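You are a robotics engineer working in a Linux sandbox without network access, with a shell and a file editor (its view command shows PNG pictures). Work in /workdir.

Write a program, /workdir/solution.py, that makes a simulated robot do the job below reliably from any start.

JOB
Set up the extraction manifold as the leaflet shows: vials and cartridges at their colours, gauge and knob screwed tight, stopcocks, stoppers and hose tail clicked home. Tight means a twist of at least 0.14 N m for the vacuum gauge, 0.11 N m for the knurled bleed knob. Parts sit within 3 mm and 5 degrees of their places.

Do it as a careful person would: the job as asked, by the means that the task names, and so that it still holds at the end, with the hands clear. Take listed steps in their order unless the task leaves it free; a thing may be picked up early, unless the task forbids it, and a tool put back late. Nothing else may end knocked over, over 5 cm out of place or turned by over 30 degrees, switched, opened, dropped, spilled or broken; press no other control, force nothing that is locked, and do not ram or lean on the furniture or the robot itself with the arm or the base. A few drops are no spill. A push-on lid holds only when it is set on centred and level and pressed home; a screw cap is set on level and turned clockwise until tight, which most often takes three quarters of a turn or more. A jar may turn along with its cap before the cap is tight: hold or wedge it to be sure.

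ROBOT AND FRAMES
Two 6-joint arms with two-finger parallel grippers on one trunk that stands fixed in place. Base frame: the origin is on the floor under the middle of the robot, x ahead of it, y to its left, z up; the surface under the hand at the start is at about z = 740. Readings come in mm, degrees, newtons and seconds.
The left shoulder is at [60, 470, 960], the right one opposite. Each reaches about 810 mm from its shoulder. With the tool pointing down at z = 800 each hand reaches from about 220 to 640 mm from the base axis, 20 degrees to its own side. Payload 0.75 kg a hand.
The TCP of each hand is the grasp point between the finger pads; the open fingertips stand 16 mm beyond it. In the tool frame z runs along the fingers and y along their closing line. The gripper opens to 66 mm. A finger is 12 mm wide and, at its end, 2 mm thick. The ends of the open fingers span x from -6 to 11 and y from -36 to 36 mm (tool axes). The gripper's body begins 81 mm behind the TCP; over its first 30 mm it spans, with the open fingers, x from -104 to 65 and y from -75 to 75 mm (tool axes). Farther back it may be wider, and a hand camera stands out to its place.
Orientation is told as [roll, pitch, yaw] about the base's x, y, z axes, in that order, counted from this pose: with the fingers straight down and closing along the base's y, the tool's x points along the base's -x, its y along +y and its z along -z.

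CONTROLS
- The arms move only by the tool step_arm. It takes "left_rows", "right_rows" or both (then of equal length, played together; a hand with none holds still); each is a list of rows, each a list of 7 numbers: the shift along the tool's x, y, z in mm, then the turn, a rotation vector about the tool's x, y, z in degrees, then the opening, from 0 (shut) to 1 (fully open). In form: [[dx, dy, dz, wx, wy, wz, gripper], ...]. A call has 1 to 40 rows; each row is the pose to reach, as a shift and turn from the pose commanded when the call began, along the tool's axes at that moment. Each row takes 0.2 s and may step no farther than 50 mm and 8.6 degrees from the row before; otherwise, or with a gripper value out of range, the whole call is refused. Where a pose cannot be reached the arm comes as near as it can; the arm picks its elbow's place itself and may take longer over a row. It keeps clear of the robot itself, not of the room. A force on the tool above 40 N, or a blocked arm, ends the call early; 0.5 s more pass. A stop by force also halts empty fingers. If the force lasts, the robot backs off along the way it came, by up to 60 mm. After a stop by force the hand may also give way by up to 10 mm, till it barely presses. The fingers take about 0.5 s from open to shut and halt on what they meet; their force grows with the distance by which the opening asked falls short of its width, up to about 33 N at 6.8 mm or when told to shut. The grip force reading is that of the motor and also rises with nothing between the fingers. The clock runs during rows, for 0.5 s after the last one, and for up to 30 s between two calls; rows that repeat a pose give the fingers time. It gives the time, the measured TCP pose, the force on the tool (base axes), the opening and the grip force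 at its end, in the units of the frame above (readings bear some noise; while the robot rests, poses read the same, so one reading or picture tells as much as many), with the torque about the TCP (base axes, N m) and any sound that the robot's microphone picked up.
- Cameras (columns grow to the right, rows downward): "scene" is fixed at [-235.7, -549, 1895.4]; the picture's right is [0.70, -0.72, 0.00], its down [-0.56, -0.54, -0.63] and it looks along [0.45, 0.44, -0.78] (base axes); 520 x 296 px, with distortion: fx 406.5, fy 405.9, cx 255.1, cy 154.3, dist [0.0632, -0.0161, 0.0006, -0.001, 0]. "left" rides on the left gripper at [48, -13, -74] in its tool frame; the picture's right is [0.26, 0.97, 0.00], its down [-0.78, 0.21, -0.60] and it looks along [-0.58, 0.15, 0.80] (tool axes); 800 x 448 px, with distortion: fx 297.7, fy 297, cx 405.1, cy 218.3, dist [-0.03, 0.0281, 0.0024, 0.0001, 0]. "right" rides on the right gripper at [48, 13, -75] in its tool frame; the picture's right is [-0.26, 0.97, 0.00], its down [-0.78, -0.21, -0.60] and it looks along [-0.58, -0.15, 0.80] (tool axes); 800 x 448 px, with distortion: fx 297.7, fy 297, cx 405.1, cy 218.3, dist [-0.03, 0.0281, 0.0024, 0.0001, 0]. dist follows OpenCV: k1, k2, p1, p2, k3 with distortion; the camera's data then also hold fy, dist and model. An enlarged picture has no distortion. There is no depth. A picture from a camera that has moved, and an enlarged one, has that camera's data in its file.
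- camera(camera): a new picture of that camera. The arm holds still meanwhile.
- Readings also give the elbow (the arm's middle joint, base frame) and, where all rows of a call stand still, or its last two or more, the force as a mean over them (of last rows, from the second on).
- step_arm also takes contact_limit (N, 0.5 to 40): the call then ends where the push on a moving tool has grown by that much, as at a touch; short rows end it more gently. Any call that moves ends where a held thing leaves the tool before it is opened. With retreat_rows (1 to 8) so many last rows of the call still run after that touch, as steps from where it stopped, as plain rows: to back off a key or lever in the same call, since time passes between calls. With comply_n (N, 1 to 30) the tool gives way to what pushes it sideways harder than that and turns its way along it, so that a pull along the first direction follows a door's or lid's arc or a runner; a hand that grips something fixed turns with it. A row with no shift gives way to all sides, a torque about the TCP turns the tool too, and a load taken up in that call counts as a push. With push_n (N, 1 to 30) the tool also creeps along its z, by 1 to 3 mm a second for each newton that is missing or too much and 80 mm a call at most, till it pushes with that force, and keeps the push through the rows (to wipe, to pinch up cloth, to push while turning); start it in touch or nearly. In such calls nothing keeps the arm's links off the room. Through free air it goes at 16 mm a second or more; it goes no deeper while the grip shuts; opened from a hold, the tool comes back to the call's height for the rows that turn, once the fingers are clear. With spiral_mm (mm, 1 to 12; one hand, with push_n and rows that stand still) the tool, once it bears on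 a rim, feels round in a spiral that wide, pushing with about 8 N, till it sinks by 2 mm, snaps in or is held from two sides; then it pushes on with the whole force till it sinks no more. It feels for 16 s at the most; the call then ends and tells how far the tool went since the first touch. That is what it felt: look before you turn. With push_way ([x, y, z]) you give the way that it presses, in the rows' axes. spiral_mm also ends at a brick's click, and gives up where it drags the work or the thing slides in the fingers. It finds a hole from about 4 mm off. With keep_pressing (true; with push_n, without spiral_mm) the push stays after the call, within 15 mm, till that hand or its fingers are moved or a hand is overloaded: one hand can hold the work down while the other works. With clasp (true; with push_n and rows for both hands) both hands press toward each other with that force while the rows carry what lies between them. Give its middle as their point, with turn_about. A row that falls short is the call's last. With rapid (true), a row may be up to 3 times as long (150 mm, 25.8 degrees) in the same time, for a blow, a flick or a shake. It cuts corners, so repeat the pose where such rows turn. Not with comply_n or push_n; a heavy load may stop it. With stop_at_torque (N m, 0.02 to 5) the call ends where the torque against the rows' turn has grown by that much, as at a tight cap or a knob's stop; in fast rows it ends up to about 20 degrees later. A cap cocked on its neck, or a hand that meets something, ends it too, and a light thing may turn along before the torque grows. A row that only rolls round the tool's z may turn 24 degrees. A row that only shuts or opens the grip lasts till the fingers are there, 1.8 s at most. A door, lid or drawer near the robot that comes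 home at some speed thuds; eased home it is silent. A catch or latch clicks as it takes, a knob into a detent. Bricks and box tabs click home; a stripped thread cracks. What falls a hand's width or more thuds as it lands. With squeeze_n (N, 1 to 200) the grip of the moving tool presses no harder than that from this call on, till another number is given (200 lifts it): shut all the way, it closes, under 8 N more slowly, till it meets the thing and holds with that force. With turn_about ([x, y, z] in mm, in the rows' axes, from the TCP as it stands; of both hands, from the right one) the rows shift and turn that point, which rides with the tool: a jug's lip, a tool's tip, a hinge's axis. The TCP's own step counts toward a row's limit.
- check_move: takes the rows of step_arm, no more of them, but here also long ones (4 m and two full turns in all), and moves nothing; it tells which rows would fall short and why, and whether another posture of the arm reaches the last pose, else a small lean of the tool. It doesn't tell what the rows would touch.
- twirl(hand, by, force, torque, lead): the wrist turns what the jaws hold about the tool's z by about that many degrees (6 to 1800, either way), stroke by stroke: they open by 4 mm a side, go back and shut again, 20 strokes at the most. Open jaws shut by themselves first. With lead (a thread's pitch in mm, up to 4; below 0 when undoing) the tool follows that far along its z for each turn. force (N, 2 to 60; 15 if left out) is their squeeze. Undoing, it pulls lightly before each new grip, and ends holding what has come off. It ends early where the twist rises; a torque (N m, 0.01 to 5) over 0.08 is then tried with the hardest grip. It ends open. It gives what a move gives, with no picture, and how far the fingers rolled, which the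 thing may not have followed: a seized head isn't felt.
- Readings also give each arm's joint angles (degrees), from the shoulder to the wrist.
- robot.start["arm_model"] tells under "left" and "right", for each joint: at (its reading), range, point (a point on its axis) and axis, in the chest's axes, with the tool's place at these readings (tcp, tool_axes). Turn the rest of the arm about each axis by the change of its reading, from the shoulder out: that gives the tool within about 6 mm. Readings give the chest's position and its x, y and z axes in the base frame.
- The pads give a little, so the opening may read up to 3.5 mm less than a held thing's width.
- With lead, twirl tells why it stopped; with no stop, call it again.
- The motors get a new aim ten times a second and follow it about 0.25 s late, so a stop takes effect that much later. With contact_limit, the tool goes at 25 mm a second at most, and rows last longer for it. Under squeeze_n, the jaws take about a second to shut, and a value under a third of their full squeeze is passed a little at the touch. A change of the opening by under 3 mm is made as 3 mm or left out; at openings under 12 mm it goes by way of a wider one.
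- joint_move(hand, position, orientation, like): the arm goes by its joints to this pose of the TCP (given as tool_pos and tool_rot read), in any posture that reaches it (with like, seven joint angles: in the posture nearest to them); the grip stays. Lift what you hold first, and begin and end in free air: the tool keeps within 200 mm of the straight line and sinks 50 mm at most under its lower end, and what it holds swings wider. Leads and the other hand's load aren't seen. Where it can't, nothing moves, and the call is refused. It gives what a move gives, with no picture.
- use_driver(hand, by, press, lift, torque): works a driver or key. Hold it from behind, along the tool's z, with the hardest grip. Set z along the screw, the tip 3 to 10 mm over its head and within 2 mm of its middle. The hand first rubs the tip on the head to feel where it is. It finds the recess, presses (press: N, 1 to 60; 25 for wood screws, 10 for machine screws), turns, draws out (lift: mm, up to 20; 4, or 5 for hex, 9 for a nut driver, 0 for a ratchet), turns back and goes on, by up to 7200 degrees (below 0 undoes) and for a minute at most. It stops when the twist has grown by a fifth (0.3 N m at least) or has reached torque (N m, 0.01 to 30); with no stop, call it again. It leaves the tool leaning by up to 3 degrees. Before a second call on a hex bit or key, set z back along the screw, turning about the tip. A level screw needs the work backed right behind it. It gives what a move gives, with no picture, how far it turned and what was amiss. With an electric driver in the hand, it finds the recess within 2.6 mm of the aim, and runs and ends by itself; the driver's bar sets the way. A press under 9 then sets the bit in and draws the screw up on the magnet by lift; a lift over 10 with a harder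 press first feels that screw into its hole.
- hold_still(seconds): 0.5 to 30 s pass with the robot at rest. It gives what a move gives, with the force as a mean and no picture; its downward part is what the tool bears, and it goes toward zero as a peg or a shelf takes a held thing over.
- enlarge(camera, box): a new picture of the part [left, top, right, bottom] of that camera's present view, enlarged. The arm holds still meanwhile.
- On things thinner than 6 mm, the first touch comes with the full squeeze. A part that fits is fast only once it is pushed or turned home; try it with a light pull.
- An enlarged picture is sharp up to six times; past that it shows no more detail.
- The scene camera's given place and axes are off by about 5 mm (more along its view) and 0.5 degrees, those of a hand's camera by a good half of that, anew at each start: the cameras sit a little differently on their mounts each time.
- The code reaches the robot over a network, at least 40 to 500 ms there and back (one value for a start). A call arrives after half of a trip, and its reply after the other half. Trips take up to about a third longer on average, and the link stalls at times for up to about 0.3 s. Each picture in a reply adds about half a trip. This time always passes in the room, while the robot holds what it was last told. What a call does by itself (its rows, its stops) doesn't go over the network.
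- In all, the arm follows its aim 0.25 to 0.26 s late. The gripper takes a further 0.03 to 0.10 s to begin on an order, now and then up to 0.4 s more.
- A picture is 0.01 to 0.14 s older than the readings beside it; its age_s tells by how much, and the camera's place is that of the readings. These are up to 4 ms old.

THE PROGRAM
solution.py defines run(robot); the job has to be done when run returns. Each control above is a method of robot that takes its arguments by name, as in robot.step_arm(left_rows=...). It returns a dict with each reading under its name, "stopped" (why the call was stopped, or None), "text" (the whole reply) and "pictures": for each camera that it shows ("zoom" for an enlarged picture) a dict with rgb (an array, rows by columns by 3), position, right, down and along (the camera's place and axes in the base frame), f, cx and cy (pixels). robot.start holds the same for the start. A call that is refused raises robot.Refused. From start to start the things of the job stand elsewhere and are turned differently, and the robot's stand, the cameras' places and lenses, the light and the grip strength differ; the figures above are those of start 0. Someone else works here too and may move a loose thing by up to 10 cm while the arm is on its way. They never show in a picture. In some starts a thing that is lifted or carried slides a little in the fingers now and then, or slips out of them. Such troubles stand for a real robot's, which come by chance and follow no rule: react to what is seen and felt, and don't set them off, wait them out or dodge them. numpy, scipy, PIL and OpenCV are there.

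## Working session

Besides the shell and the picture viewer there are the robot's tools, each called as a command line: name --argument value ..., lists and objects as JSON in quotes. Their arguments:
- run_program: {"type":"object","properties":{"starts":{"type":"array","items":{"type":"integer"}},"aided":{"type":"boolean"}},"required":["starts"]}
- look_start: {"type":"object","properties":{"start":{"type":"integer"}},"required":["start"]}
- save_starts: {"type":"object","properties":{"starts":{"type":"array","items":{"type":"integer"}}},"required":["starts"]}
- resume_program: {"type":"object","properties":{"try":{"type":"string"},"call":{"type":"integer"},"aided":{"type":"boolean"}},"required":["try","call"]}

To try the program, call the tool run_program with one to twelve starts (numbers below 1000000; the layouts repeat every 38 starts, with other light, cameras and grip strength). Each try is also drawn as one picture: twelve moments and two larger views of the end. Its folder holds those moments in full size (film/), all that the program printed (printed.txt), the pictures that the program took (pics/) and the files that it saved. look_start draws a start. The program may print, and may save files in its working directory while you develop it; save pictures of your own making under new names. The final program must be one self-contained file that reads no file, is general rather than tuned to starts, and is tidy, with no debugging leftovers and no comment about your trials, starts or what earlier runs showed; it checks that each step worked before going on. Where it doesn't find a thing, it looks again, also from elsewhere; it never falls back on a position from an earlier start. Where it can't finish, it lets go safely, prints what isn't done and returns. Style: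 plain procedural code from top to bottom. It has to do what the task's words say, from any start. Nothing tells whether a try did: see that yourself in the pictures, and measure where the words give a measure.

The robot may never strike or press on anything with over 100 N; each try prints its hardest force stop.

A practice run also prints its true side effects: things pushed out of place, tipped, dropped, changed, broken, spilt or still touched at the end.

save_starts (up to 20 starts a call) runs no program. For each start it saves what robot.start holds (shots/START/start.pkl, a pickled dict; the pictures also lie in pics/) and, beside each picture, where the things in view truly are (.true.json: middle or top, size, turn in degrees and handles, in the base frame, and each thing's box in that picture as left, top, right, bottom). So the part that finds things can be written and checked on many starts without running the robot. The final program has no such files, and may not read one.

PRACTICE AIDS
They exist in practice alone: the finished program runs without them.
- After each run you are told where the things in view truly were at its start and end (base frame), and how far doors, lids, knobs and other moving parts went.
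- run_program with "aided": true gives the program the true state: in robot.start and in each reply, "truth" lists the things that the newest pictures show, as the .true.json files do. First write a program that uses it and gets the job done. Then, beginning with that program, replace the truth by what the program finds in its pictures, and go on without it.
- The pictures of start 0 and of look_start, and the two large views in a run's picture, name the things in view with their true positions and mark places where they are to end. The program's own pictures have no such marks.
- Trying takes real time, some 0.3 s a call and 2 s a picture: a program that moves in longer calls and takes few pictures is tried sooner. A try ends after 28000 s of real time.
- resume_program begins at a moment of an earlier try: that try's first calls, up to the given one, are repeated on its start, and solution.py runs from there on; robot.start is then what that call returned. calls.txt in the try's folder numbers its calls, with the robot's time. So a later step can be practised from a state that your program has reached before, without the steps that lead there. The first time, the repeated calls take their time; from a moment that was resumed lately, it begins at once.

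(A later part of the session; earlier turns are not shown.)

```bash
cd /workdir; cat src/75_grips.py; ls runs/038_start173; cat runs/038_start173/printed.txt | cut -c1-250
```

```text
# ------------------------------------------------------------------ choosing grips

# Where each thing can be held: a round piece's radius, and its lower and upper end.
HOLDS = {"carrier": [(9, 58, 94)], "cover": [(11.9, 40, 61.5)], "vial": [(14.1, 50, 92)], "cartridge": [(11.1, 22, 78)],
         "stopcock": [(6, 8, 37.5)], "stopper": [(6.5, 8, 24.5)], "hose tail": [(8, .5, 14), (5, 20, 38)],
         "knob": [(12.9, 12.5, 23), (8.9, 0, 12)], "gauge": [(22, 15.6, 36), (8, 0, 15.6)]}
AZIMUTHS = pose(about(2, np.arange(24) * 15 * DEG))
SET_DOWN = {"vial": ["upright", "lying"], "cartridge": ["lying"], "stopcock": ["lying"], "stopper": ["lying"],
            "gauge": ["upright", "lying"], "knob": ["upright", "lying"], "hose tail": ["upright", "leaning"]}
KEYED = ("stopcock", "cover", "carrier")
SNAPPING = ("hose tail", "stopper", "stopcock")
MANIFOLD = [block(240, 110, 0, 135), block(108, 110, 0, BLOCK_TOP, (174, 0)),
            *[drum(None, (radius, 0), (radius, top), at=STUDS[kind]) for kind, radius, top in (("gauge", 23, 78), ("knob", 13, 66), ("hose tail", 8, 78))]]
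FINGERTIP, PAD_MIDDLE = 16.5, 1.8
SLIGHT_HOLD = 32  # held higher up than this, a stopcock turns easily in the fingers
CLOSED_BLADE = np.array([(x, z) for z in np.arange(FINGERTIP, -40, -2.5)
                         for x in np.linspace(-2.7 - .34 * (FINGERTIP - z), 7.2 + .2 * (FINGERTIP - z), 5 + int((FINGERTIP - z) / 6))])


def pad_length(G, low, high):
    """How long a stretch of a piece's axis lies between the pads when the thing has the pose G in the tool's frame."""
    x, _, z = apply(G, np.arange(low + .25, high, .5)[:, None] * EZ).T
    return .5 * ((z < FINGERTIP - .5) & (z > -12) & (x > -2.7 - .2 * (FINGERTIP - z)) & (x < 7.2 + .15 * (FINGERTIP - z))).sum()


def grips_for(kind):
    """The ways to hold a kind of thing: its poses in the tool's frame, by grip and azimuth, with their costs."""
    name = family(kind)
    if name in S.grips:
        return S.grips[name]
    found = []
    for radius, low, high in HOLDS[name]:
        wider = Record(T=np.eye(4), shape=[p for p in SHAPES[kind] if p.solid and abs(p.points[:, :2]).max() > radius + .6])
        sweep = [side * (radius + wider_by) for side in (-1, 1) for wider_by in (.5, 3.5, 6.5)]
        balls = np.vstack([hand_balls(2 * radius + 1), *[np.insert(CLOSED_BLADE, [1, 2], [y, 0], 1) for y in sweep]])
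        azimuths = AZIMUTHS if name in KEYED else AZIMUTHS[:1]
        for tilt in np.arange(-6, 7) * 10 if kind in PLATES else np.arange(-15, 19) * 10:
            alike = []
            for depth in (1.5, 4, 8, 14) if abs(tilt % 180 - 90) < 70 else (8,):
                for height in np.linspace(low + 3, high - 3, 2 + int(min(high - low, 36) / 7)):
                    G = shift(PAD_MIDDLE, 0, FINGERTIP - depth) @ pose(about(1, np.pi + tilt * DEG)) @ shift(0, 0, -height)
                    length = pad_length(G, low, high)
                    palm = apply(G, [[0, 0, 0], [0, 0, HEIGHT[kind]]])[:, 2].min()
                    if length >= 6 and palm > -62 and all(norm(G[:3, 3] - other[:3, 3]) > 3 for other in alike):
                        alike.append(G)
                        room = clearance(apply(inv(G @ azimuths), balls[:, :3]), balls[:, 3], [wider] * bool(wider.shape), -1e3)
                        cost = 14 / length + 1.2 / (depth * abs(np.cos(tilt * DEG)) * .5 + depth * .5 + 1)
                        cost += (radius < HOLDS[name][0][0]) * (5 if name == "hose tail" else 1)
                        cost = np.where(room > 1.2, cost + (name == "stopcock") * np.maximum(3 - room, 0), np.inf)
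                        if np.isfinite(cost).any():
                            found.append((G @ AZIMUTHS, cost + np.zeros(24), radius, tilt, height))
    if name in SNAPPING:  # as a last resort, a small part that lies can be taken by its ends
        for side, depth in ((-1, 2), (1, 2), (-1, 4.5), (1, 4.5)):
            G = shift(PAD_MIDDLE, 0, FINGERTIP - depth) @ pose(about(0, side * np.pi / 2)) @ shift(0, 0, -HEIGHT[kind] / 2)
            found.append((G @ AZIMUTHS, np.full(24, 9 + 2 / depth), HEIGHT[kind] / 2, 180, 0))
    S.grips[name] = Record(**dict(zip(("G", "cost", "radius", "tilt", "height"), map(np.array, zip(*found)))))
    return S.grips[name]


def opening_for(radius):
    return min(FULL_OPENING, 2 * (radius + (4 if S.cramped else 7)))


def stand_off(kind, G):
    """How far the hand must draw back from a grip to be clear of the thing."""
    ends = apply(G, [[0, 0, 0], [0, 0, HEIGHT[kind]]])[..., 2].min(-1)
    return np.clip(FINGERTIP + 12 + HOLDS[family(kind)][0][0] * np.hypot(G[..., 0, 2], G[..., 1, 2]) - ends, 32, 100)


def rate_tools(hand, T, back, opening, lift, but):
    """Costs of tool poses T (n x 4 x 4) that the hand must reach from so far back and from above; inf where it can't."""
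    cost, balls, slack = np.full(len(T), np.inf), hand_balls(opening), S.cramped
    good = np.flatnonzero((balls[:, :3] @ T[:, 2, :3].T + T[:, 2, 3] - balls[:, 3:] * 1.15).min(0) > TABLE + .2 - slack)
    good = good[leeway(backward(hand, T[good])) > -6 * DEG * bool(slack)]
    T, back = T[good], np.broadcast_to(back, len(cost))[good]
    q = joints_for(hand, np.stack([T, T @ pose(p=-back[:, None] * EZ), shift(0, 0, lift) @ T]))
    free = leeway(q).min(0)
    keep = (free > (-3 if slack else 3) * DEG) & (abs(q - q[0]).max((0, 2)) < 50 * DEG)
    good, T, q, free = good[keep], T[keep], q[:, keep], free[keep]
    if len(good):
        fingers, body = room_at(hand, q[0], but, opening, False, True)
        keep = (fingers > -slack) & (body > 3 - slack)
        good, T, q, free, fingers, body = good[keep], T[keep], q[:, keep], free[keep], fingers[keep], body[keep]
    if len(good):
        away = np.min([room_at(hand, stop, but, opening, False, True) for stop in q[1:]], (0, 1))
        shut = room_at(hand, q[0], but, max(opening - 14, 0), False, True)[1]
        sight = np.linspace(apply(T, mount(hand)[:3, 3]), T[:, :3, 3] - 20 * EZ, 14, axis=1)[:, :11]
        hidden = clearance(sight, 0, [t for t in S.things if t.kind in RESTS and not any(t is b for b in but)], 0) < 2
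        stretch = np.maximum(45 * DEG - q[:, :, 2].min(0), 0) / (13 * DEG)
        tightness = 3 / (fingers.clip(-1) + 2) - 3 * (fingers + 1).clip(None, 0) + 10 / (np.minimum(body, abs(shut)) + 1) + 8 / (abs(away) + 1)
        strain = stretch ** 2 + (np.maximum(14 * DEG - free, 0) / (8 * DEG)) ** 2 + (q[0, :, 3] / 2) ** 2
        cost[good] = np.where((away > 3 - 2 * slack) & (shut > 3 - 2 * slack), tightness + strain + 3 * hidden, np.inf)
    return cost


def rate_grips(thing, poses, hand, allowed, lift=25.):
    """Costs (pose, grip, azimuth) of a hand's having the thing at the poses, with those grips that are allowed."""
    grips = grips_for(thing.kind)
    cost = np.full((len(poses), *grips.cost.shape), np.inf)
    for radius in set(grips.radius):
        chosen = np.broadcast_to(allowed, grips.cost.shape) & (grips.radius == radius)[:, None]
        tools, back = inv(grips.G[chosen]), stand_off(thing.kind, grips.G[chosen])
        cost[:, chosen] = [rate_tools(hand, T @ tools, back, opening_for(radius), lift, [thing]) for T in poses]
    return cost


def lies_loose(thing):
    return thing.kind in RESTS and not (thing.mode and thing.mode.sunk) and not within(known("chamber")[0], middle_of(thing)[:2], 0)


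def headroom(thing):
    """How far a thing is to be lifted straight up; hardly at all where the robot's stand overhangs it."""
    return 3. if lies_loose(thing) and distance_to(STAND, corners(thing) + 25 * EZ).min() < 8 else 25.


def rate_taking(thing, present=None):
    """For each hand, the costs of its grips on a thing as it stands, among all things or only those given."""
    things, grips, lift = S.things, grips_for(thing.kind), headroom(thing)
    S.things = present or things
    costs = {h: grips.cost + rate_grips(thing, thing.T[None], h, np.isfinite(grips.cost), lift)[0] for h in HANDS}
    S.things = things
    return costs


def staleness(thing, hand, G):
    """A cost for grips that are like those which have been tried in vain."""
    return sum(2 * np.exp(-(norm(gap(grip, G)[..., 3:]) / .4) ** 2) for tried, grip in thing.tried if tried == hand)


def place_on(plate, at, sunk, lift=25., mode=None, cost=0.):
    """A place for a thing: its pose on a plate (None: in the base frame), how deep it goes in, and from how high."""
    return Record(plate=plate, at=at, sunk=sunk, lift=lift, mode=mode, cost=cost)


def pose_at(place):
    return place.plate.T @ place.at if place.plate else place.at


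def free_holes(thing):
    """The places for a thing in those holes of the tray that are empty."""
    tray = known("tray")[0]
    holes = [place_on(tray, shift(x, y, TRAY_TOP) @ mode.T, mode.sunk, 25, mode)
             for mode in RESTS[thing.kind] if mode.sunk for x, y in TRAY_HOLES]
    others = [t for t in S.things if t.kind in RESTS and t is not thing]
    holes = [hole for hole in holes if not any(within(t, pose_at(hole)[:2, 3], 12) for t in others)]
    return sorted(holes, key=lambda hole: norm(pose_at(hole)[:3, 3] - SHOULDER["left"]))


def free_spots(thing, count):
    """Some places for a thing on bare spots of the table and the tray."""
    spots = S.random.uniform(*BENCH, (6000, 2))
    ring = spots[:, None] + np.r_[[[0, 0]], CIRCLE[::3], CIRCLE[::6] / 2] * (HEIGHT[thing.kind] / 2 + 16)
    tray = known("tray")[0]
    on_tray = within(tray, ring, -2).all(1)
    floor = np.where(on_tray, tray.T[2, 3] + TRAY_TOP, TABLE)
    level_ground = look_up(S.table_top, (spots[:, None] + CIRCLE[::4] * (HEIGHT[thing.kind] / 2 + 30) - BENCH[0]) / 4, 0).all(1)
    X = np.concatenate([ring, np.broadcast_to(floor[:, None, None] + 5, (*ring.shape[:2], 1))], 2)
    room = clearance(X, 0, obstacles(thing), 0)
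    apart = np.max([norm(spots - SHOULDER[h][:2]) for h in HANDS], 0)
    good = np.flatnonzero((on_tray | level_ground) & (room > 4))
    good = good[np.argsort(apart[good] + S.random.uniform(0, 100 + count ** 2 / 4, len(good)))[:count]]
    as_now = ["inverted"] * bool(thing.T[2, 2] < -.95)
    modes = [m for m in RESTS[thing.kind] if m.name in SET_DOWN[family(thing.kind)] + as_now]
    return [place_on(None, level(*spots[k], floor[k], S.random.uniform(0, 2 * np.pi)) @ mode.T, 0, 25, mode,
                     (mode.name != "upright") * 2 + on_tray[k] * 1.5)
            for k in good for mode in [modes[S.random.integers(len(modes))]]]


def plate_spots(plate, count):
    """Some places for the carrier or the cover on the bare table."""
    spots = S.random.uniform(*BENCH, (3000, 2))
    poses = level(*spots.T, TABLE, S.random.uniform(0, 2 * np.pi, len(spots)))
    X = apply(poses, np.array([(*at, z) for at in lattice(240, 110, 13, 6) for z in (6, 36)]))
    good = (clearance(X, 0, obstacles(plate), 0) > 30) & look_up(S.table_top, (X[..., :2] - BENCH[0]) / 4, 0).all(1)
    return [place_on(None, T, 0, 40) for T in poses[good][:count]]


def spare_place(thing, *shunned):
    """A place for a part to wait in, well away from some things."""
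    for place in free_holes(thing) + free_spots(thing, 30):
        if all(norm((pose_at(place) - other.T)[:2, 3]) > 130 for other in shunned):
            return place
    raise Trouble(f"there is no room to put the {thing.kind} down")


def shut_in(thing, manifold):
    """Whether no hand could take a part from where it is once the manifold stands."""
    S.cramped = 1
    return not np.isfinite(list(rate_taking(thing, known("tray") + known("leaflet") + [manifold]).values())).any()


def in_the_way(thing):
    """A part that keeps the hands from a thing and could be put elsewhere, or None."""
    movable = [t for t in S.things if t.kind in RESTS and t is not thing and not t.home and len(t.tried) < 3]
    S.cramped = 1
    cost = np.min(list(rate_taking(thing, [t for t in S.things if not any(t is m for m in movable)]).values()), 0)
    good = np.isfinite(cost)
    if not movable or not good.any():
        return None
    balls = hand_balls(2 * HOLDS[family(thing.kind)][0][0] + 14)
    balls = np.vstack([balls, balls - [0, 0, 30, 0], balls - [0, 0, 60, 0]])
    X = apply(thing.T @ inv(grips_for(thing.kind).G[good]), balls[:, :3])
    room = np.array([clearance(X, balls[:, 3], [t], 0) for t in movable])
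    room = room[:, (cost[good] + 6 * (room < 5).sum(0)).argmin()]
    note("in the way", thing.kind, cost.min(), [(t.kind, round(float(r))) for t, r in zip(movable, room) if r < 20])
    return movable[room.argmin()] if room.min() < 15 else None


def plan(thing, goal, squeezes=(0, 1, 2.5)):
    """The next move on a thing's way to its goal; if there is none, with the fingers opened less and some mm less room to spare."""
    for S.cramped in squeezes:
        move = best_move(thing, goal)
        if move:
            return move
    return None


def best_move(thing, goal):
    """The hand, its grip, and the place to take a thing to next."""
    grips, keyed = grips_for(thing.kind), thing.kind in KEYED
    tilt = grips.tilt[:, None]
    setting = np.where(abs(tilt) <= 70, (tilt / 45) ** 2 + .5 * (tilt < 0), np.inf)

    def blind(hand):
        """A cost for what spoils the aim: a handle or a hole that the camera can't see, a slight hold, a long reach."""
        handle = (thing.kind == "stopcock") * (2.5 * (apply(grips.G, [0, -12, 18])[..., 0] < 5) + (grips.height[:, None] > SLIGHT_HOLD))
        below = apply(inv(mount(hand)) @ grips.G, [0, 0, -50])
        off_picture = (family(thing.kind) == "cartridge") * np.maximum(-below[..., 1] / below[..., 2] - .85, 0)
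        return handle + 25 * off_picture + (max(norm((pose_at(goal)[:3, 3] - SHOULDER[hand])[:2]) - 640, 0) / 50) ** 2

    def any_way_round(cost):
        return cost if keyed else cost.min(-1, keepdims=True)

    taking = {h: cost + staleness(thing, h, grips.G) for h, cost in rate_taking(thing).items()}
    placing = {h: setting + blind(h) + any_way_round(rate_grips(thing, pose_at(goal)[None], h, np.isfinite(setting), goal.lift)[0])
               for h in HANDS}
    moves = [(cost.min(), h, cost, goal) for h in HANDS for cost in [taking[h] + placing[h]]]
    if not all(np.isfinite(list(costs.values())).any() for costs in (taking, placing)):
        note("no grip", thing.kind, np.min(list(taking.values())), np.min(list(placing.values())))
        return None

    def by_way_of(stops):
        poses = np.array([pose_at(stop) for stop in stops])
        tools = {h: rate_grips(thing, poses, h, np.isfinite(np.minimum(taking[h], further[h])).any(1, keepdims=True)) for h in HANDS}
        for k, stop in enumerate(stops):
            for a in range(24 if keyed and stop.plate else 1):
                there = {h: np.roll(tools[h][k], a, -1) for h in HANDS}
                onward = min(30 + norm(poses[k, :2, 3] - pose_at(goal)[:2, 3]) / 50, *[(grips.cost + further[h] + there[h]).min() for h in HANDS])
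                for h in HANDS:
                    cost = taking[h] + any_way_round(there[h]) + (setting if stop.plate else 0)
                    yield cost.min() + stop.cost + onward + 1, h, cost, Record(**{**vars(stop), "at": stop.at @ AZIMUTHS[a]})
        for h in HANDS if stops[0].plate else ():  # a stop on the bench may be left by way of these holes
            further[h] = np.minimum(further[h], setting + tools[h].min((0, 2))[:, None] + 8)

    further = dict(placing)
    for worth, count in ((9, 0), (16, 20), (24, 60), (36, 150)):
        if min(m[0] for m in moves) > worth:
            if thing.kind in PLATES:
                stops = plate_spots(thing, count or 20)
            else:
                stops = free_spots(thing, count) if count else free_holes(thing)[:3] + [Record(**{**vars(goal), "cost": 2})] * keyed
            moves += by_way_of(stops) if stops else []
    total, hand, cost, place = min(moves, key=lambda m: m[0])
    if not np.isfinite(total):
        return None
    k, a = np.unravel_index(cost.argmin(), cost.shape)
    note("plan", thing.kind, hand, "tilt", grips.tilt[k], "height", grips.height[k], "grip", grips.cost[k, a], "take", taking[hand][k, a], "total", total,
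         "direct", min(m[0] for m in moves[:2]), place is not goal and (place.mode and place.mode.name, pose_at(place)[:3, 3].round()))
    return Record(hand=hand, G=grips.G[k, a], radius=grips.radius[k], place=place)
calls.txt
film
film.png
pics
printed.txt
solution.py
Trying again, since the left arm was stopped on its way: stopped in row 11 (left hand): the held thing left the tool; the commanded pose is now the measured one.
Trying again, since the left arm was stopped on its way: stopped in row 5 (left hand): the force on the tool passed its limit at 40 N (the readings are from after the stop); the commanded pose is now the measured one.
Trying again, since the left arm was stopped on its way: stopped in row 5 (left hand): the force on the tool passed its limit at 40 N (the readings are from after the stop); the commanded pose is now the measured one.
Trying again, since the left arm was stopped on its way: stopped in row 5 (left hand): the force on the tool passed its limit at 40 N (the readings are from after the stop); the commanded pose is now the measured one.
Trying again, since the left arm was stopped on its way: stopped in row 5 (left hand): the force on the tool passed its limit at 40 N (the readings are from after the stop); the commanded pose is now the measured one.
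Trying again, since the left arm was stopped on its way: stopped in row 4 (left hand): the force on the tool passed its limit at 40 N (the readings are from after the stop); the commanded pose is now the measured one.
Trying again, since the left arm was stopped on its way: stopped in row 5 (left hand): the force on the tool passed its limit at 40 N (the readings are from after the stop); the commanded pose is now the measured one.
Trying again, since the left arm was stopped on its way: stopped in row 5 (left hand): the force on the tool passed its limit at 40 N (the readings are from after the stop); the commanded pose is now the measured one.
Trying again, since the left arm was stopped on its way: stopped in row 5 (left hand): the force on the tool passed its limit at 40 N (the readings are from after the stop); the commanded pose is now the measured one.
Trying again, since the left arm was stopped on its way: stopped in row 4 (left hand): the force on the tool passed its limit at 40 N (the readings are from after the stop); the commanded pose is now the measured one.
Trying again, since the left hand was stopped: stopped in row 9 (left hand): the force on the tool passed its limit at 40 N (the readings are from after the stop); the commanded pose is now the measured one.
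Trying again, since the left arm was stopped on its way: stopped in row 5 (left hand): the force on the tool passed its limit at 40 N (the readings are from after the stop); the commanded pose is now the measured one.
Stopped: the left arm was stopped on its way: stopped in row 4 (left hand): the force on the tool passed its limit at 40 N (the readings are from after the stop); the commanded pose is now the measured one. Not done: cover, stopper, stopper, stopcock
```

```bash
cd /workdir; cat src/80_handle.py
```

```text
# ------------------------------------------------------------------ taking and putting

WEIGHT = {"carrier": .15, "cover": .25, "gauge": .1, "vial": .03}
ASIDES = lattice(10, 10, 21, 21)
PAD = np.array([PAD_MIDDLE, 0, 10])
PLATE_FEET = np.c_[oblong(210, 80), np.zeros(4)]


def move_plate(plate, T):
    """Gives a plate a new pose, along with all that rides on it."""
    for thing in obstacles(*S.unknown, plate):
        if thing.T[2, 3] > plate.T[2, 3] + 2 and within(plate, thing.T[:2, 3], 0):
            thing.T = T @ inv(plate.T) @ thing.T
    plate.T = T


def things_before(view, thing):
    """The things that may hide a thing in a view."""
    eye = camera_of(view)[:3, 3]
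    if thing.kind in PLATES:
        return [t for t in S.things if t.kind in RESTS or t.kind == "cover" and t.T[2, 3] > thing.T[2, 3] + 50]
    return [t for t in S.things if t.kind in RESTS and t is not thing and norm(middle_of(t) - eye) < norm(middle_of(thing) - eye)]


def fit_plate(views, plate, start, doubt):
    """Fits a plate to views from a pose that may be so many mm off."""
    views, cameras = [masked(v, things_before(v, plate)) for v in views], [camera_of(v) for v in views]
    scale = max(v.f / norm(middle_of(plate) - C[:3, 3]) for v, C in zip(views, cameras))
    reaches = np.geomspace(np.clip((doubt + 1) * scale, 6, 40), 2, 5)
    fit = fit_shape(views, cameras, plate.shape, start, spread(start, [doubt, doubt, 1.2], [.3, .3, doubt / 2]), reaches, .5 * (len(views) > 1))
    note("  plate", plate.kind, fit.share, fit.counts, gap(plate.T, fit.T) * [1, 1, 1, 57, 57, 57],
         "sd", np.sqrt(np.diag(np.linalg.inv(fit.firmness + 1e-3 * np.eye(6))))[[0, 1, 2, 5]] * [1, 1, 1, 57])
    as_expected = doubt <= 3 and norm(gap(start, fit.T) * [1, 1, 1, 100, 100, 100]) < 3
    fit.there = None if fit.counts.sum() <= 40 else bool(fit.share > (.42 if as_expected else .55))
    return fit


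def refit_plate(views, plate, doubt=3):
    """Corrects a plate's pose; tells whether it is there, or gives None if too little of it shows."""
    lying_flat = plate.T[2, 2] > np.cos(1.5 * DEG)
    fit = fit_plate(views, plate, level(*plate.T[:2, 3], plate.stay.height, yaw_of(plate.T)) if lying_flat else plate.T, doubt)
    if fit.there:
        move_plate(plate, fit.T)
    return fit.there


def refit(hand, thing):
    """Looks at a thing from where the hand stands and corrects its pose; tells whether it is there."""
    view = take_view(hand, corners(thing), 3.2)
    if thing.kind in PLATES:
        return refit_plate([view], thing)
    for doubt in (5, 12):
        fit = fit_part(thing.kind, thing.T, [masked(view, things_before(view, thing))], (doubt, doubt, 1.2), (2, 2, 8))
        if fit.rating > .45:
            break
    note("  refit", thing.kind, fit.rating, fit.share, fit.counts[0], fit.T[:3, 3] - thing.T[:3, 3], gap(thing.T, fit.T)[3:] / DEG, fit.T[2])
    if fit.rating > .45:
        thing.T, thing.handle_seen = fit.T, getattr(fit, "handle_seen", False)
    return fit.rating > .45


def check_grip(hand):
    """Looks how the held thing sits in the fingers; tells whether it was seen."""
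    held = S.held[hand]
    view = take_view(hand, corners(held.thing), 4)

    def fitter(grip):
        fits = []
        for slide, lean in ((2, 0), (6, 0), (5, 14), (5, -14), (5, 30), (5, -30)):
            start = shift(*PAD) @ pose(about(1, lean * DEG)) @ shift(*-PAD) @ grip
            slack = spread(start, [slide, .3, slide], [.7, 1.5 * slide, .7], apply(inv(start), PAD))
            slack[5, 5] += (5 * DEG) ** 2
            fits.append(fit_shape([view], [mount(hand)], held.thing.shape, start, slack, np.geomspace(min(slide * view.f / 48, 60), 2, 6)))
            if fits[-1].share > .72:
                break
        return max(fits, key=lambda f: f.share + .04 * (f is fits[0]) - .3 * angle_between(f.T[:3, 2], grip[:3, 2]))

    fit = with_handle(fitter, [view], [mount(hand)], held.thing.kind, held.grip)
    note("  grip", held.thing.kind, 0, fit.share, fit.counts[0], fit.T[:3, 3] - held.grip[:3, 3], turn_vector(fit.T[:3, :3] @ held.grip[:3, :3].T) / DEG)
    if fit.share > .48:
        held.grip, held.thing.T = fit.T, tool(hand) @ fit.T
    held.thing.handle_seen = fit.share > .48 and getattr(fit, "handle_seen", False)
    return fit.share > .48


def centred(G):
    """The pose that a round thing takes in the tool's frame when the fingers close on it."""
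    axis, nearest = G[:3, 2], G[:3, 3] + G[:3, 2] * dot(G[:3, 2], PAD - G[:3, 3])
    if abs(axis[1]) > .7:
        return G
    return shift(*nearest * [1, 0, 1]) @ pose(swing(axis, axis * [1, 0, 1])) @ shift(*-nearest) @ G


def gripping(hand, radius):
    return abs(S.width[hand] + 1.3 - 2 * radius) < 3.6


def reach_for(thing, move):
    """Brings the open fingers round a thing, after a last look at it."""
    hand, back, believed = move.hand, stand_off(thing.kind, move.G), thing.T
    activate(hand)
    travel(hand, joints_for(hand, thing.T @ inv(move.G) @ shift(0, 0, -back)), opening_for(move.radius))
    if not refit(hand, thing):
        raise Trouble(f"the {thing.kind} is not where it was")
    T = thing.T @ inv(move.G)
    if norm(gap(believed @ inv(move.G), T)[:3]) > 4:
        if not np.isfinite(rate_tools(hand, T[None], back, opening_for(move.radius), headroom(thing), [thing])[0]):
            raise Trouble(f"the {thing.kind} needs another grip")
    glide(hand, T @ shift(0, 0, 8 - back))
    arrive(hand, T, EZ[None] * 10, .9)


def lift_clear(hand):
    """Lifts the held thing straight up, out of whatever it stands in."""
    heights = np.arange(25, 140, 20)
    q = joints_for(hand, pose(p=heights[:, None] * EZ) @ tool(hand))
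    reached = np.minimum.accumulate(leeway(q)) > 0
    room = room_at(hand, q[reached]) if reached.any() else [0]
    glide(hand, shift(0, 0, heights[np.minimum(room, 8).argmax()]) @ tool(hand), 7)


def grasp(thing, move):
    """Grips a thing, lightly at first."""
    hand = move.hand
    thing.tried.append((hand, move.G))
    reach_for(thing, move)
    grip = centred(inv(tool(hand)) @ thing.T)
    for squeeze in (8, 200):
        reply = set_fingers(hand, 0, squeeze_n=squeeze)
        note("  closed", S.width[hand], "of", 2 * move.radius, reply[hand + "_grasp_force"])
        if not gripping(hand, move.radius):
            raise Trouble(f"the fingers missed the {thing.kind}")
    S.held[hand] = Record(thing=thing, grip=grip, planned=move.G, radius=move.radius, place=move.place)


def take(thing, move):
    hand = move.hand
    grasp(thing, move)
    S.load[hand], thing.turned = WEIGHT.get(family(thing.kind), 0.), 0.
    if headroom(thing) < 25:
        glide(hand, shift(10, 0, 0) @ tool(hand) @ shift(0, 0, -20), 7)
    lift_clear(hand)
    if not gripping(hand, move.radius):
        raise Trouble(f"the {thing.kind} slipped out")
    check_grip(hand)


def let_go(hand):
    """Opens the fingers and draws the hand back."""
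    held = S.held[hand]
    ease(hand)
    S.held[hand], S.load[hand] = None, 0.
    set_fingers(hand, opening_for(held.radius))
    resync(hand)
    glide(hand, tool(hand) @ shift(0, 0, -stand_off(held.thing.kind, held.grip)))


def rate_turns(hand, place):
    """The turns about its own axis with which the held thing can be brought to a place, and their costs."""
    held = S.held[hand]
    turns = AZIMUTHS[:1] if held.thing.kind in KEYED else AZIMUTHS
    off = gap(inv(held.grip), inv(held.planned))
    as_planned = norm(off[:3]) < 5 and norm(off[3:]) < 10 * DEG
    for grip in [held.grip] + [held.planned] * int(as_planned):
        cost = rate_tools(hand, pose_at(place) @ turns @ inv(grip), stand_off(held.thing.kind, grip),
                          opening_for(held.radius), place.lift, [held.thing])
        if np.isfinite(cost).any():
            break
    return turns, cost + S.random.uniform(0, min(S.troubles, 4), len(cost))


def look_over(hand, place):
    """Looks at the held thing and at the plate below it from one spot, so that the camera's errors cancel."""
    held = S.held[hand]
    if not check_grip(hand) and not gripping(hand, held.radius):
        raise Trouble(f"the {held.thing.kind} slipped out")
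    if place.plate and held.thing.kind in RESTS:
        mouth = pose_at(place)[:3, 3] + EZ * place.sunk
        if not refit_plate([take_view(hand, mouth, 1.5)], place.plate) and refit_plate([take_view(hand, mouth, 1)], place.plate) is False:
            raise Trouble(f"the {place.plate.kind} is not where it was")


def next_aside(hand, misses):
    """The likeliest offset of a hole from where it was seen, given the points at which the held thing has met its rim."""
    sight = unit(S.held[hand].thing.T[:3, 3] - (tool(hand) @ mount(hand))[:3, 3])
    draws = S.random.normal(size=(3000, 5))
    holes = (.7 * draws[:, :3] + 1.2 * draws[:, 3:4] * sight) * np.exp(.35 * draws[:, 4:])
    likely = np.ones(len(holes))
    for miss in misses:
        off, height = norm((miss - holes)[:, :2]), (miss - holes)[:, 2]
        likely *= (1 - .93 * np.exp(-(off / 1.3) ** 4)) * (.1 + np.exp(-2 * (height - np.clip(off - 2.4, -2.4, 0)) ** 2))
    return ASIDES[(likely @ (norm(ASIDES - holes[:, None, :2]) < 1.2)).argmax()] * bool(misses)


def last_click():
    """Whether a part was last heard to snap home or to pop loose; empty if neither."""
    return max(("", "snap", "pop"), key=lambda click: S.heard.rfind(click) if click else -1)


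def lean_on(hand, T, force, point):
    reply = bear_down(hand, T, force, point)
    if S.held[hand] and not gripping(hand, S.held[hand].radius) and last_click() != "snap":
        raise Trouble(f"the {S.held[hand].thing.kind} slipped out")
    return reply


def sink(hand, seat, lowest, hardest=10):
    """Lowers the held thing to so far above its seat, bearing down where it sticks; gives the height that it reaches."""
    held, force = S.held[hand], 0
    height, held.touch = held.thing.T[2, 3] - seat[2, 3], held.thing.T
    while height > lowest + .8 and force <= hardest:
        before, reach = height, .5 if force else min(5, height - lowest + .5)
        reply = lean_on(hand, shift(0, 0, height - reach) @ seat @ inv(held.grip), force, held.grip[:3, 3])
        height = held.thing.T[2, 3] - seat[2, 3]
        held.touch = held.touch if force else held.thing.T
        note("  sink", force, held.thing.T[:3, 3] - seat[:3, 3], reply[hand + "_contact_force"], S.width[hand])
        if reply["stopped"]:
            break
        force = 0 if before - height > (2 if force else reach * .6) else force + 5
    return height


def press(hand, point, forces):
    """Presses down harder and harder, till a snap is heard or the hand gives way."""
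    T = tool(hand)
    for force in forces:
        if last_click() == "snap":
            break
        reply = lean_on(hand, T, force, point)
        note("  press", force, apply(tool(hand), point) - apply(T, point), reply[hand + "_contact_force"], S.width[hand])
        if reply["stopped"] or norm(apply(tool(hand), point) - apply(T, point)) > 4:
            break


def raise_to(hand, seat):
    """Takes the held thing straight up to the height of a pose."""
    ease(hand)
    glide(hand, shift(0, 0, seat[2, 3] - S.held[hand].thing.T[2, 3]) @ tool(hand), 6, learn=False)


def entered(hand, place, depth):
    """Lowers the held plate so far into the chamber; tells whether all its corners have gone in, rather than tilted on the rim."""
    sink(hand, pose_at(place), place.sunk - depth, 5)
    seen = check_grip(hand)
    note("  corners", apply(inv(pose_at(place)) @ S.held[hand].thing.T, PLATE_FEET)[:, 2] - place.sunk)
    return seen and apply(inv(pose_at(place)) @ S.held[hand].thing.T, PLATE_FEET)[:, 2].max() < place.sunk - depth + 2.7


def lower_in(hand, place):
    """Lowers the carrier or the cover into the chamber, edging away from the side on which it catches."""
    held, chamber = S.held[hand], place.plate

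    def hover(height):
        arrive(hand, shift(0, 0, height) @ pose_at(place) @ inv(held.grip), apply(held.grip, PLATE_FEET), 1.)

    for _ in range(4):
        glide(hand, shift(0, 0, place.sunk + 12) @ pose_at(place) @ inv(held.grip), 16)
        resync(hand)
        look_over(hand, place)
        hover(place.sunk + 3.5)
        if entered(hand, place, 5) and entered(hand, place, 13):
            break
        lean = held.thing.T[:2, 2] - chamber.T[:2, 2] + S.random.normal(0, .003, 2)
        note("  missed", 0, lean / DEG)
        raise_to(hand, shift(0, 0, place.sunk + 14) @ pose_at(place))
        move_plate(chamber, shift(*2.2 * unit(lean), 0) @ chamber.T)
    else:
        raise Trouble(f"the {held.thing.kind} does not go into the chamber")
    if held.thing.kind == "cover":
        sink(hand, pose_at(place), 0)
        return
    glide(hand, shift(0, 0, 7) @ pose_at(place) @ inv(held.grip), 9, learn=False)
    check_grip(hand)
    refit_plate([take_view(hand, corners(chamber), 1)], chamber, 1.5)
    for _ in range(3):
        hover(3.5)
        sink(hand, pose_at(place), 0)
        if norm((held.thing.T - pose_at(place))[:2, 3]) < 1:
            break


def put(hand, place):
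    """Brings the held thing over a place and lowers it in, feeling for the hole where it misses."""
    held, kind = S.held[hand], S.held[hand].thing.kind
    held.place = place
    for S.cramped in sorted({S.cramped, 1}):
        turns, cost = rate_turns(hand, place)
        note("  turn", cost.min())
        if np.isfinite(cost).any():
            break
    else:
        raise Trouble(f"the {kind} sits badly in the fingers")
    shallow = 0 < place.sunk < 5  # too shallow to tell by sight: the rim is felt first
    gently = family(kind) == "cartridge" and place.sunk > 0  # a stiff hold on it would lever the stopcock loose
    misses, mouth, aside = [], place.sunk, np.zeros(2)

    def seat(height=0.):
        return shift(*aside, height) @ pose_at(place) @ turns[cost.argmin()]

    travel(hand, joints_for(hand, seat(place.lift) @ inv(held.grip)))
    if kind in PLATES and place.plate:
        return lower_in(hand, place)
    first_seen = place.plate and place.plate.T
    for attempt in range(12):
        feeling = shallow and attempt % 4 == 0
        if feeling or not shallow:
            if place.lift > place.sunk + 26 or attempt:
                glide(hand, seat(place.sunk + 12) @ inv(held.grip), 16)
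            resync(hand)
            if place.plate:
                move_plate(place.plate, first_seen)  # else the errors of look after look add up
            look_over(hand, place)
        aside = unit(tool(hand)[:2, 1]) * 6.5 if feeling else next_aside(hand, misses)
        glide(hand, seat(place.sunk + 8) @ inv(held.grip))
        if held.thing.T[2, 3] < seat(place.sunk + 20)[2, 3]:
            arrive(hand, seat(place.sunk + 3.5) @ inv(held.grip), held.grip[None, :3, 3], (1.1 if feeling else .7) if place.plate else 2)
        if held.thing.T[2, 3] > seat(place.sunk + 11)[2, 3]:
            raise Trouble(f"something is in the {kind}'s way")
        if gently:
            set_fingers(hand, 0, squeeze_n=10)
        unsure = kind == "stopcock" and not held.thing.handle_seen  # then it must not click home yet
        height = sink(hand, seat(), max(place.sunk - 5, -3 * shallow), 0 if feeling else 5 if gently or unsure else 10)
        miss = (held.touch - pose_at(place))[:3, 3]
        if shallow:
            mouth = np.clip(height, place.sunk - 3 if feeling else mouth, place.sunk + 4)
        higher = np.clip(max([m[2] for m in misses], default=0), 0, 2.5) * (not shallow)  # the rim was met above where it seems to be
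        if height < mouth + higher - (1.9 if shallow else 2.3) or place.sunk == 0:
            if place.sunk > 30:
                aside = np.zeros(2)
                glide(hand, seat(7) @ inv(held.grip), 9, learn=False)
            if place.sunk > 5:
                height = sink(hand, seat(), 2 if kind in SNAPPING else 0)
            if height < higher + (min(place.sunk - 3.7, 5.5) if place.sunk > 5 else 4.5):
                return
        note("  missed", height, miss - mouth * EZ)
        misses.append(miss - mouth * EZ)
        raise_to(hand, seat(place.sunk + 6))
    raise Trouble(f"the {kind} does not go into its place")


def plan_shove(thing, pushed):
    """The best way for the shut fingertips to push a part, or else its neighbour, so that the part can be gripped."""
    ways, floor = np.c_[CIRCLE[::2], np.zeros(18)], corners(thing)[:, 2].min()
    allowed = np.isfinite(grips_for(thing.kind).cost)
    after = np.min([rate_grips(thing, pose(p=22 * ways) @ thing.T, h, allowed).min((1, 2)) for h in HANDS], 0)
    k, starts = S.random.integers(18, size=200000), np.c_[middle_of(thing)[:2] + S.random.uniform(-65, 65, (200000, 2)), np.full(200000, floor + 4)]
    pushes = ways[k] * (1 if pushed is thing else -1)
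    meets = np.isfinite(after[k]) & (distance_to(pushed, starts) > 3) & (distance_to(pushed, starts + 13 * pushes) < 0)
    k, starts, pushes = k[meets][:3000], starts[meets][:3000], pushes[meets][:3000]
    leans = S.random.normal(0, .3, (2, len(k)))
    R = about(0, leans[0]) @ about(1, leans[1]) @ about(2, S.random.uniform(0, 2 * np.pi, len(k))) @ TOOL_DOWN
    tools = np.array([pose(R, starts + along * pushes) @ shift(-PAD_MIDDLE, 0, -FINGERTIP) for along in (0, 15, 30)])
    shoves, lever = [], abs(np.cross(starts - middle_of(pushed), pushes)[:, 2])
    for hand in HANDS if len(k) else ():
        cost = after[k] + lever / (15 if pushed.kind == "tray" else 4) + 4 * (leans ** 2).sum(0) + sum(rate_tools(hand, T, 45, 0, 25, [pushed] * bool(n)) for n, T in enumerate(tools))
        shoves.append(Record(cost=cost.min() + 3 * pushed.shoves + 2 * (pushed.kind in RESTS), hand=hand, tools=tools[:, cost.argmin()], pushed=pushed))
        note("shove", pushed.kind, hand, len(k), cost.min(), after[k[cost.argmin()]], pushes[cost.argmin()], starts[cost.argmin()] - middle_of(thing), leans[:, cost.argmin()] / DEG)
    return shoves


def shove(thing):
    """Makes room for the fingers round a part that can't be gripped as it lies."""
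    loose = [t for t in S.things if t is not thing and (lies_loose(t) or t.kind == "tray" and t.shoves < 2)]
    loose = [t for t in loose if distance_to(t, corners(thing)).min() < 20 and not within(t, middle_of(thing)[:2], 0)]
    best = min([s for pushed in [thing, *loose] for s in plan_shove(thing, pushed)], key=lambda s: s.cost, default=None)
    if not best or not np.isfinite(best.cost):
        return
    hand, (first, _, last) = best.hand, best.tools
    activate(hand)
    travel(hand, joints_for(hand, first @ shift(0, 0, -45)), opening_for(4))
    set_fingers(hand, 0, squeeze_n=200)
    arrive(hand, first, EZ[None] * 10, 1.2)
    best.pushed.shoves, best.pushed.doubted = best.pushed.shoves + 1, True
    glide(hand, last, 3, learn=False)
    glide(hand, shift(0, 0, 25) @ tool(hand) @ shift(0, 0, -20), learn=False)
    set_fingers(hand, opening_for(4))


def tamp(thing):
    """Presses on a part's top with the shut fingertips."""
    tilts = np.repeat(np.arange(-3, 7) * 10, 24)
    tips = np.c_[PAD_MIDDLE + 4.5 * np.sign(tilts), 0 * tilts, FINGERTIP + 0 * tilts]
    G = pose(about(1, np.pi + tilts * DEG), tips) @ shift(0, 0, -HEIGHT[thing.kind] - 4) @ np.tile(AZIMUTHS, (10, 1, 1))
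    costs = {h: rate_tools(h, thing.T @ inv(G), 32, opening_for(4), 25, [thing]) + (tilts / 20) ** 2 + staleness(thing, h, G)
             for h in HANDS}
    hand = min(HANDS, key=lambda h: costs[h].min())
    k = costs[hand].argmin()
    thing.tried.append((hand, G[k]))
    note("tamp", hand, tilts[k], costs[hand][k])
    if not np.isfinite(costs[hand][k]):
        raise Trouble(f"no way to press on the {thing.kind}")
    reach_for(thing, Record(hand=hand, G=G[k], radius=4))
    set_fingers(hand, 0, squeeze_n=200)
    bear_down(hand, shift(0, 0, -6) @ tool(hand), 0, tips[k])
    press(hand, tips[k], (6, 15, 21, 26, 31))
    ease(hand)
    glide(hand, shift(0, 0, 8) @ tool(hand) @ shift(0, 0, -28), learn=False)
    set_fingers(hand, opening_for(4))


# ------------------------------------------------------------------ screwing

THREADS = {"knob": Record(pitch=1.25, turns=6, squeeze=200, twist=.15), "gauge": Record(pitch=1.5, turns=3, squeeze=18, twist=.18)}
SHORT_STROKE = 40 * DEG


def plan_stroke(thing):
    """The hand and grip that give a part the longest clockwise turn in comfort, and that turn."""
    grips = grips_for(thing.kind)
    strokes = []
    for S.cramped, poorer in ((0, 1), (1, 2.5)):
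        allowed = np.isfinite(grips.cost) & (abs(grips.tilt) <= 60)[:, None] & (grips.cost < grips.cost.min() + poorer)
        for hand in HANDS:
            cost = grips.cost + rate_grips(thing, thing.T[None], hand, allowed)[0] + ((grips.tilt / 30) ** 2 + (grips.tilt != 0))[:, None]
            cost += staleness(thing, hand, grips.G)
            q = np.nan_to_num(backward(hand, thing.T @ inv(grips.G)))
            onward = np.where(abs(np.roll(q, -1, 1) - q).max(-1) < 40 * DEG, np.maximum(cost, np.roll(cost, -1, 1)), np.inf)
            for steps in range(2, 20):
                total = np.max([np.roll(onward, -n, 1) for n in range(steps)], 0) + 24 / steps + 3 * S.cramped
                k, a = np.unravel_index(total.argmin(), total.shape)
                G = shift(-PAD_MIDDLE * (grips.tilt[k] == 0), 0, 0) @ grips.G[k, a]
                strokes.append(Record(cost=total[k, a], hand=hand, G=G, radius=grips.radius[k], angle=steps * 15 * DEG,
                                      cramped=S.cramped, tilt=grips.tilt[k]))
        stroke = min(strokes, key=lambda s: s.cost)
        if stroke.cost < 12:
            break
    S.cramped = stroke.cramped
    note("stroke", thing.kind, stroke.hand, stroke.cost, stroke.angle / DEG, stroke.tilt, S.cramped)
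    if not np.isfinite(stroke.cost):
        raise Trouble(f"no way to turn the {thing.kind}")
    return stroke


def screw(thing):
    """Turns a part down its stud, stroke by stroke, till it has stood more than the twist that makes it tight."""
    thread, chamber = THREADS[thing.kind], known("chamber")[0]
    length = 2 * np.pi * thread.turns

    def follow_thread():
        left = max(0., length - thing.turned) / (2 * np.pi) * thread.pitch
        thing.T = level(*thing.T[:2, 3], chamber.T[2, 3] + BLOCK_TOP + left, 0)

    def swing_hand(first, last, **options):
        angles = np.linspace(first, last, 3 + int(abs(last - first) / DEG / 6))
        arc = joints_for(hand, thing.T @ level(0, 0, 0, -angles) @ inv(stroke.G))
        if not np.isfinite(arc).all():
            raise Trouble(f"the {thing.kind} has gone out of reach")
        reply = follow(hand, arc, 42, 8, learn=False, **options)
        if reply["stopped"]:
            raise Trouble(f"turning the {thing.kind} was stopped: {reply['stopped']}")
        return reply

    def twist(first, push=0):
        """Turns the hand on to the stroke's end; gives the torque that it meets there, its own friction included."""
        reply = swing_hand(first, stroke.angle, dwell=3, relax=False, push=push)
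        note("  stroke", thing.turned / DEG, "short", stroke.angle / DEG - (-yaw_of(tool(hand) @ stroke.G) / DEG + 30) % 360 + 30, reply[hand + "_torque"], reply[hand + "_contact_force"], (tool(hand) @ stroke.G)[:3, 3] - thing.T[:3, 3], S.width[hand], reply[hand + "_grasp_force"])
        return reply[hand + "_torque"][2] + np.cross(tool(hand)[:3, 3] - thing.T[:3, 3], reply[hand + "_contact_force"])[2] / 1000

    def tight():
        twists = np.r_[np.zeros(4), np.array(hard) - np.median(free)]
        note("  twists", np.median(free), twists[-4:])
        return thing.turned > length and max(twists[-2:].min(), twists[-4:].mean() * 1.2) > thread.twist

    follow_thread()
    stroke = plan_stroke(thing)
    hand = stroke.hand
    thing.tried.append((hand, stroke.G))
    reach_for(thing, stroke)
    follow_thread()
    free, hard = [twist(0)], []  # the torques of strokes with nothing to resist them, and of those at the thread's end
    for count in range(120):
        if tight() or thing.turned > 1.3 * length + 2 * np.pi:
            break
        first = stroke.angle - np.clip(length + 70 * DEG - thing.turned, min(SHORT_STROKE, stroke.angle), stroke.angle)
        swing_hand(stroke.angle, first, dwell=1)
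        if len(free) < 3 and thing.turned >= length:
            free.append(twist(first))
            continue
        if count % 3 == 2 or thing.turned > length:
            before = thing.T
            refit(hand, thing)
            dragged, thing.T = shift(*(thing.T - before)[:2, 3], 0), before
            move_plate(chamber, dragged @ chamber.T)
            swing_hand(first, first)
        start = thing.T @ level(0, 0, 0, -first) @ inv(stroke.G)
        if norm((start - tool(hand))[:3, 3]) > 3:
            arrive(hand, start, PAD[None], 1.2)
        set_fingers(hand, 0, squeeze_n=thread.squeeze if thing.turned < length + np.pi else 200)
        if not gripping(hand, stroke.radius):
            raise Trouble(f"the fingers missed the {thing.kind}")
        torque = twist(first, 3 * (thing.turned < 2 * np.pi))
        thing.turned += stroke.angle - first
        (hard if thing.turned > length - 60 * DEG else free).append(torque)
        set_fingers(hand, opening_for(stroke.radius))
        follow_thread()
    glide(hand, tool(hand) @ shift(0, 0, -stand_off(thing.kind, stroke.G)))
    if not tight():
        thing.turned = length
        raise Trouble(f"the {thing.kind} does not get tight")
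```

```bash
cd /workdir; sed -n 570,680p runs/038_start173/calls.txt | cut -c1-260; ls runs/038_start173/pics | tail -30
```

```text
570 1214.8 s step_arm
571 1217.0 s step_arm
572 1218.4 s step_arm
573 1219.9 s step_arm
574 1220.9 s step_arm
575 1221.9 s step_arm
576 1224.3 s step_arm
577 1224.4 s enlarge
578 1231.4 s step_arm
579 1231.5 s enlarge
580 1235.0 s step_arm
581 1235.1 s enlarge
582 1239.6 s step_arm
583 1239.7 s enlarge
584 1244.4 s step_arm
585 1246.6 s step_arm
586 1246.7 s camera
587 1248.5 s step_arm
588 1251.2 s step_arm
589 1252.8 s step_arm
590 1254.6 s step_arm
591 1255.4 s step_arm
592 1257.9 s step_arm
593 1258.1 s camera
594 1261.2 s step_arm
595 1262.2 s step_arm
596 1264.1 s step_arm
597 1266.7 s step_arm
598 1267.5 s joint_move
599 1270.1 s step_arm
600 1270.2 s camera
601 1275.1 s step_arm
602 1275.2 s enlarge
603 1281.8 s step_arm
604 1281.9 s enlarge
605 1286.2 s step_arm
606 1287.2 s step_arm
607 1287.3 s enlarge
608 1291.5 s step_arm
609 1295.3 s step_arm
610 1297.7 s step_arm
611 1297.8 s enlarge
612 1302.5 s step_arm
613 1306.4 s step_arm
614 1308.2 s step_arm
615 1308.3 s camera
616 1310.2 s step_arm
617 1312.8 s step_arm
618 1314.5 s step_arm
619 1316.3 s step_arm
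620 1318.0 s step_arm
621 1319.8 s step_arm
622 1321.2 s step_arm
623 1323.6 s step_arm
624 1323.7 s camera
625 1325.5 s step_arm
626 1326.5 s step_arm
627 1327.3 s joint_move
628 1329.3 s step_arm
629 1329.4 s camera
630 1331.8 s step_arm
631 1333.5 s step_arm
632 1334.9 s step_arm
633 1336.0 s step_arm
634 1337.0 s step_arm
635 1339.4 s step_arm
636 1343.1 s step_arm
637 1343.2 s camera
638 1349.5 s step_arm
639 1349.6 s enlarge
640 1353.4 s step_arm
641 1353.5 s enlarge
642 1356.2 s step_arm
643 1356.3 s enlarge
644 1360.8 s step_arm
645 1365.5 s step_arm
646 1365.6 s camera
647 1367.7 s step_arm
648 1370.1 s step_arm
649 1371.7 s step_arm
650 1373.6 s step_arm
651 1374.9 s step_arm
652 1377.4 s step_arm
653 1377.5 s camera
654 1379.2 s step_arm
655 1380.2 s step_arm
656 1381.1 s joint_move
657 1382.8 s step_arm
658 1382.9 s camera
659 1385.2 s step_arm
660 1386.8 s step_arm
661 1388.2 s step_arm
662 1389.7 s step_arm
663 1391.1 s step_arm
664 1392.5 s step_arm
665 1393.7 s step_arm
666 1394.7 s step_arm
667 1397.1 s step_arm
668 1399.4 s step_arm
669 1399.5 s camera
670 1406.4 s step_arm
671 1406.5 s enlarge
672 1410.8 s step_arm
673 1410.9 s enlarge
674 1414.4 s step_arm
675 1414.5 s enlarge
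676 1419.6 s step_arm
677 1423.9 s step_arm
678 1424.0 s camera
679 1425.9 s step_arm
680 1428.5 s step_arm
934_zoom.json
934_zoom.png
936_left.json
936_left.png
942_left.json
942_left.png
948_left.json
948_left.png
959_left.json
959_left.png
961_zoom.json
961_zoom.png
963_zoom.json
963_zoom.png
965_zoom.json
965_zoom.png
968_left.json
968_left.png
979_left.json
979_left.png
990_left.json
990_left.png
992_zoom.json
992_zoom.png
995_zoom.json
995_zoom.png
997_zoom.json
997_zoom.png
999_left.json
999_left.png
```

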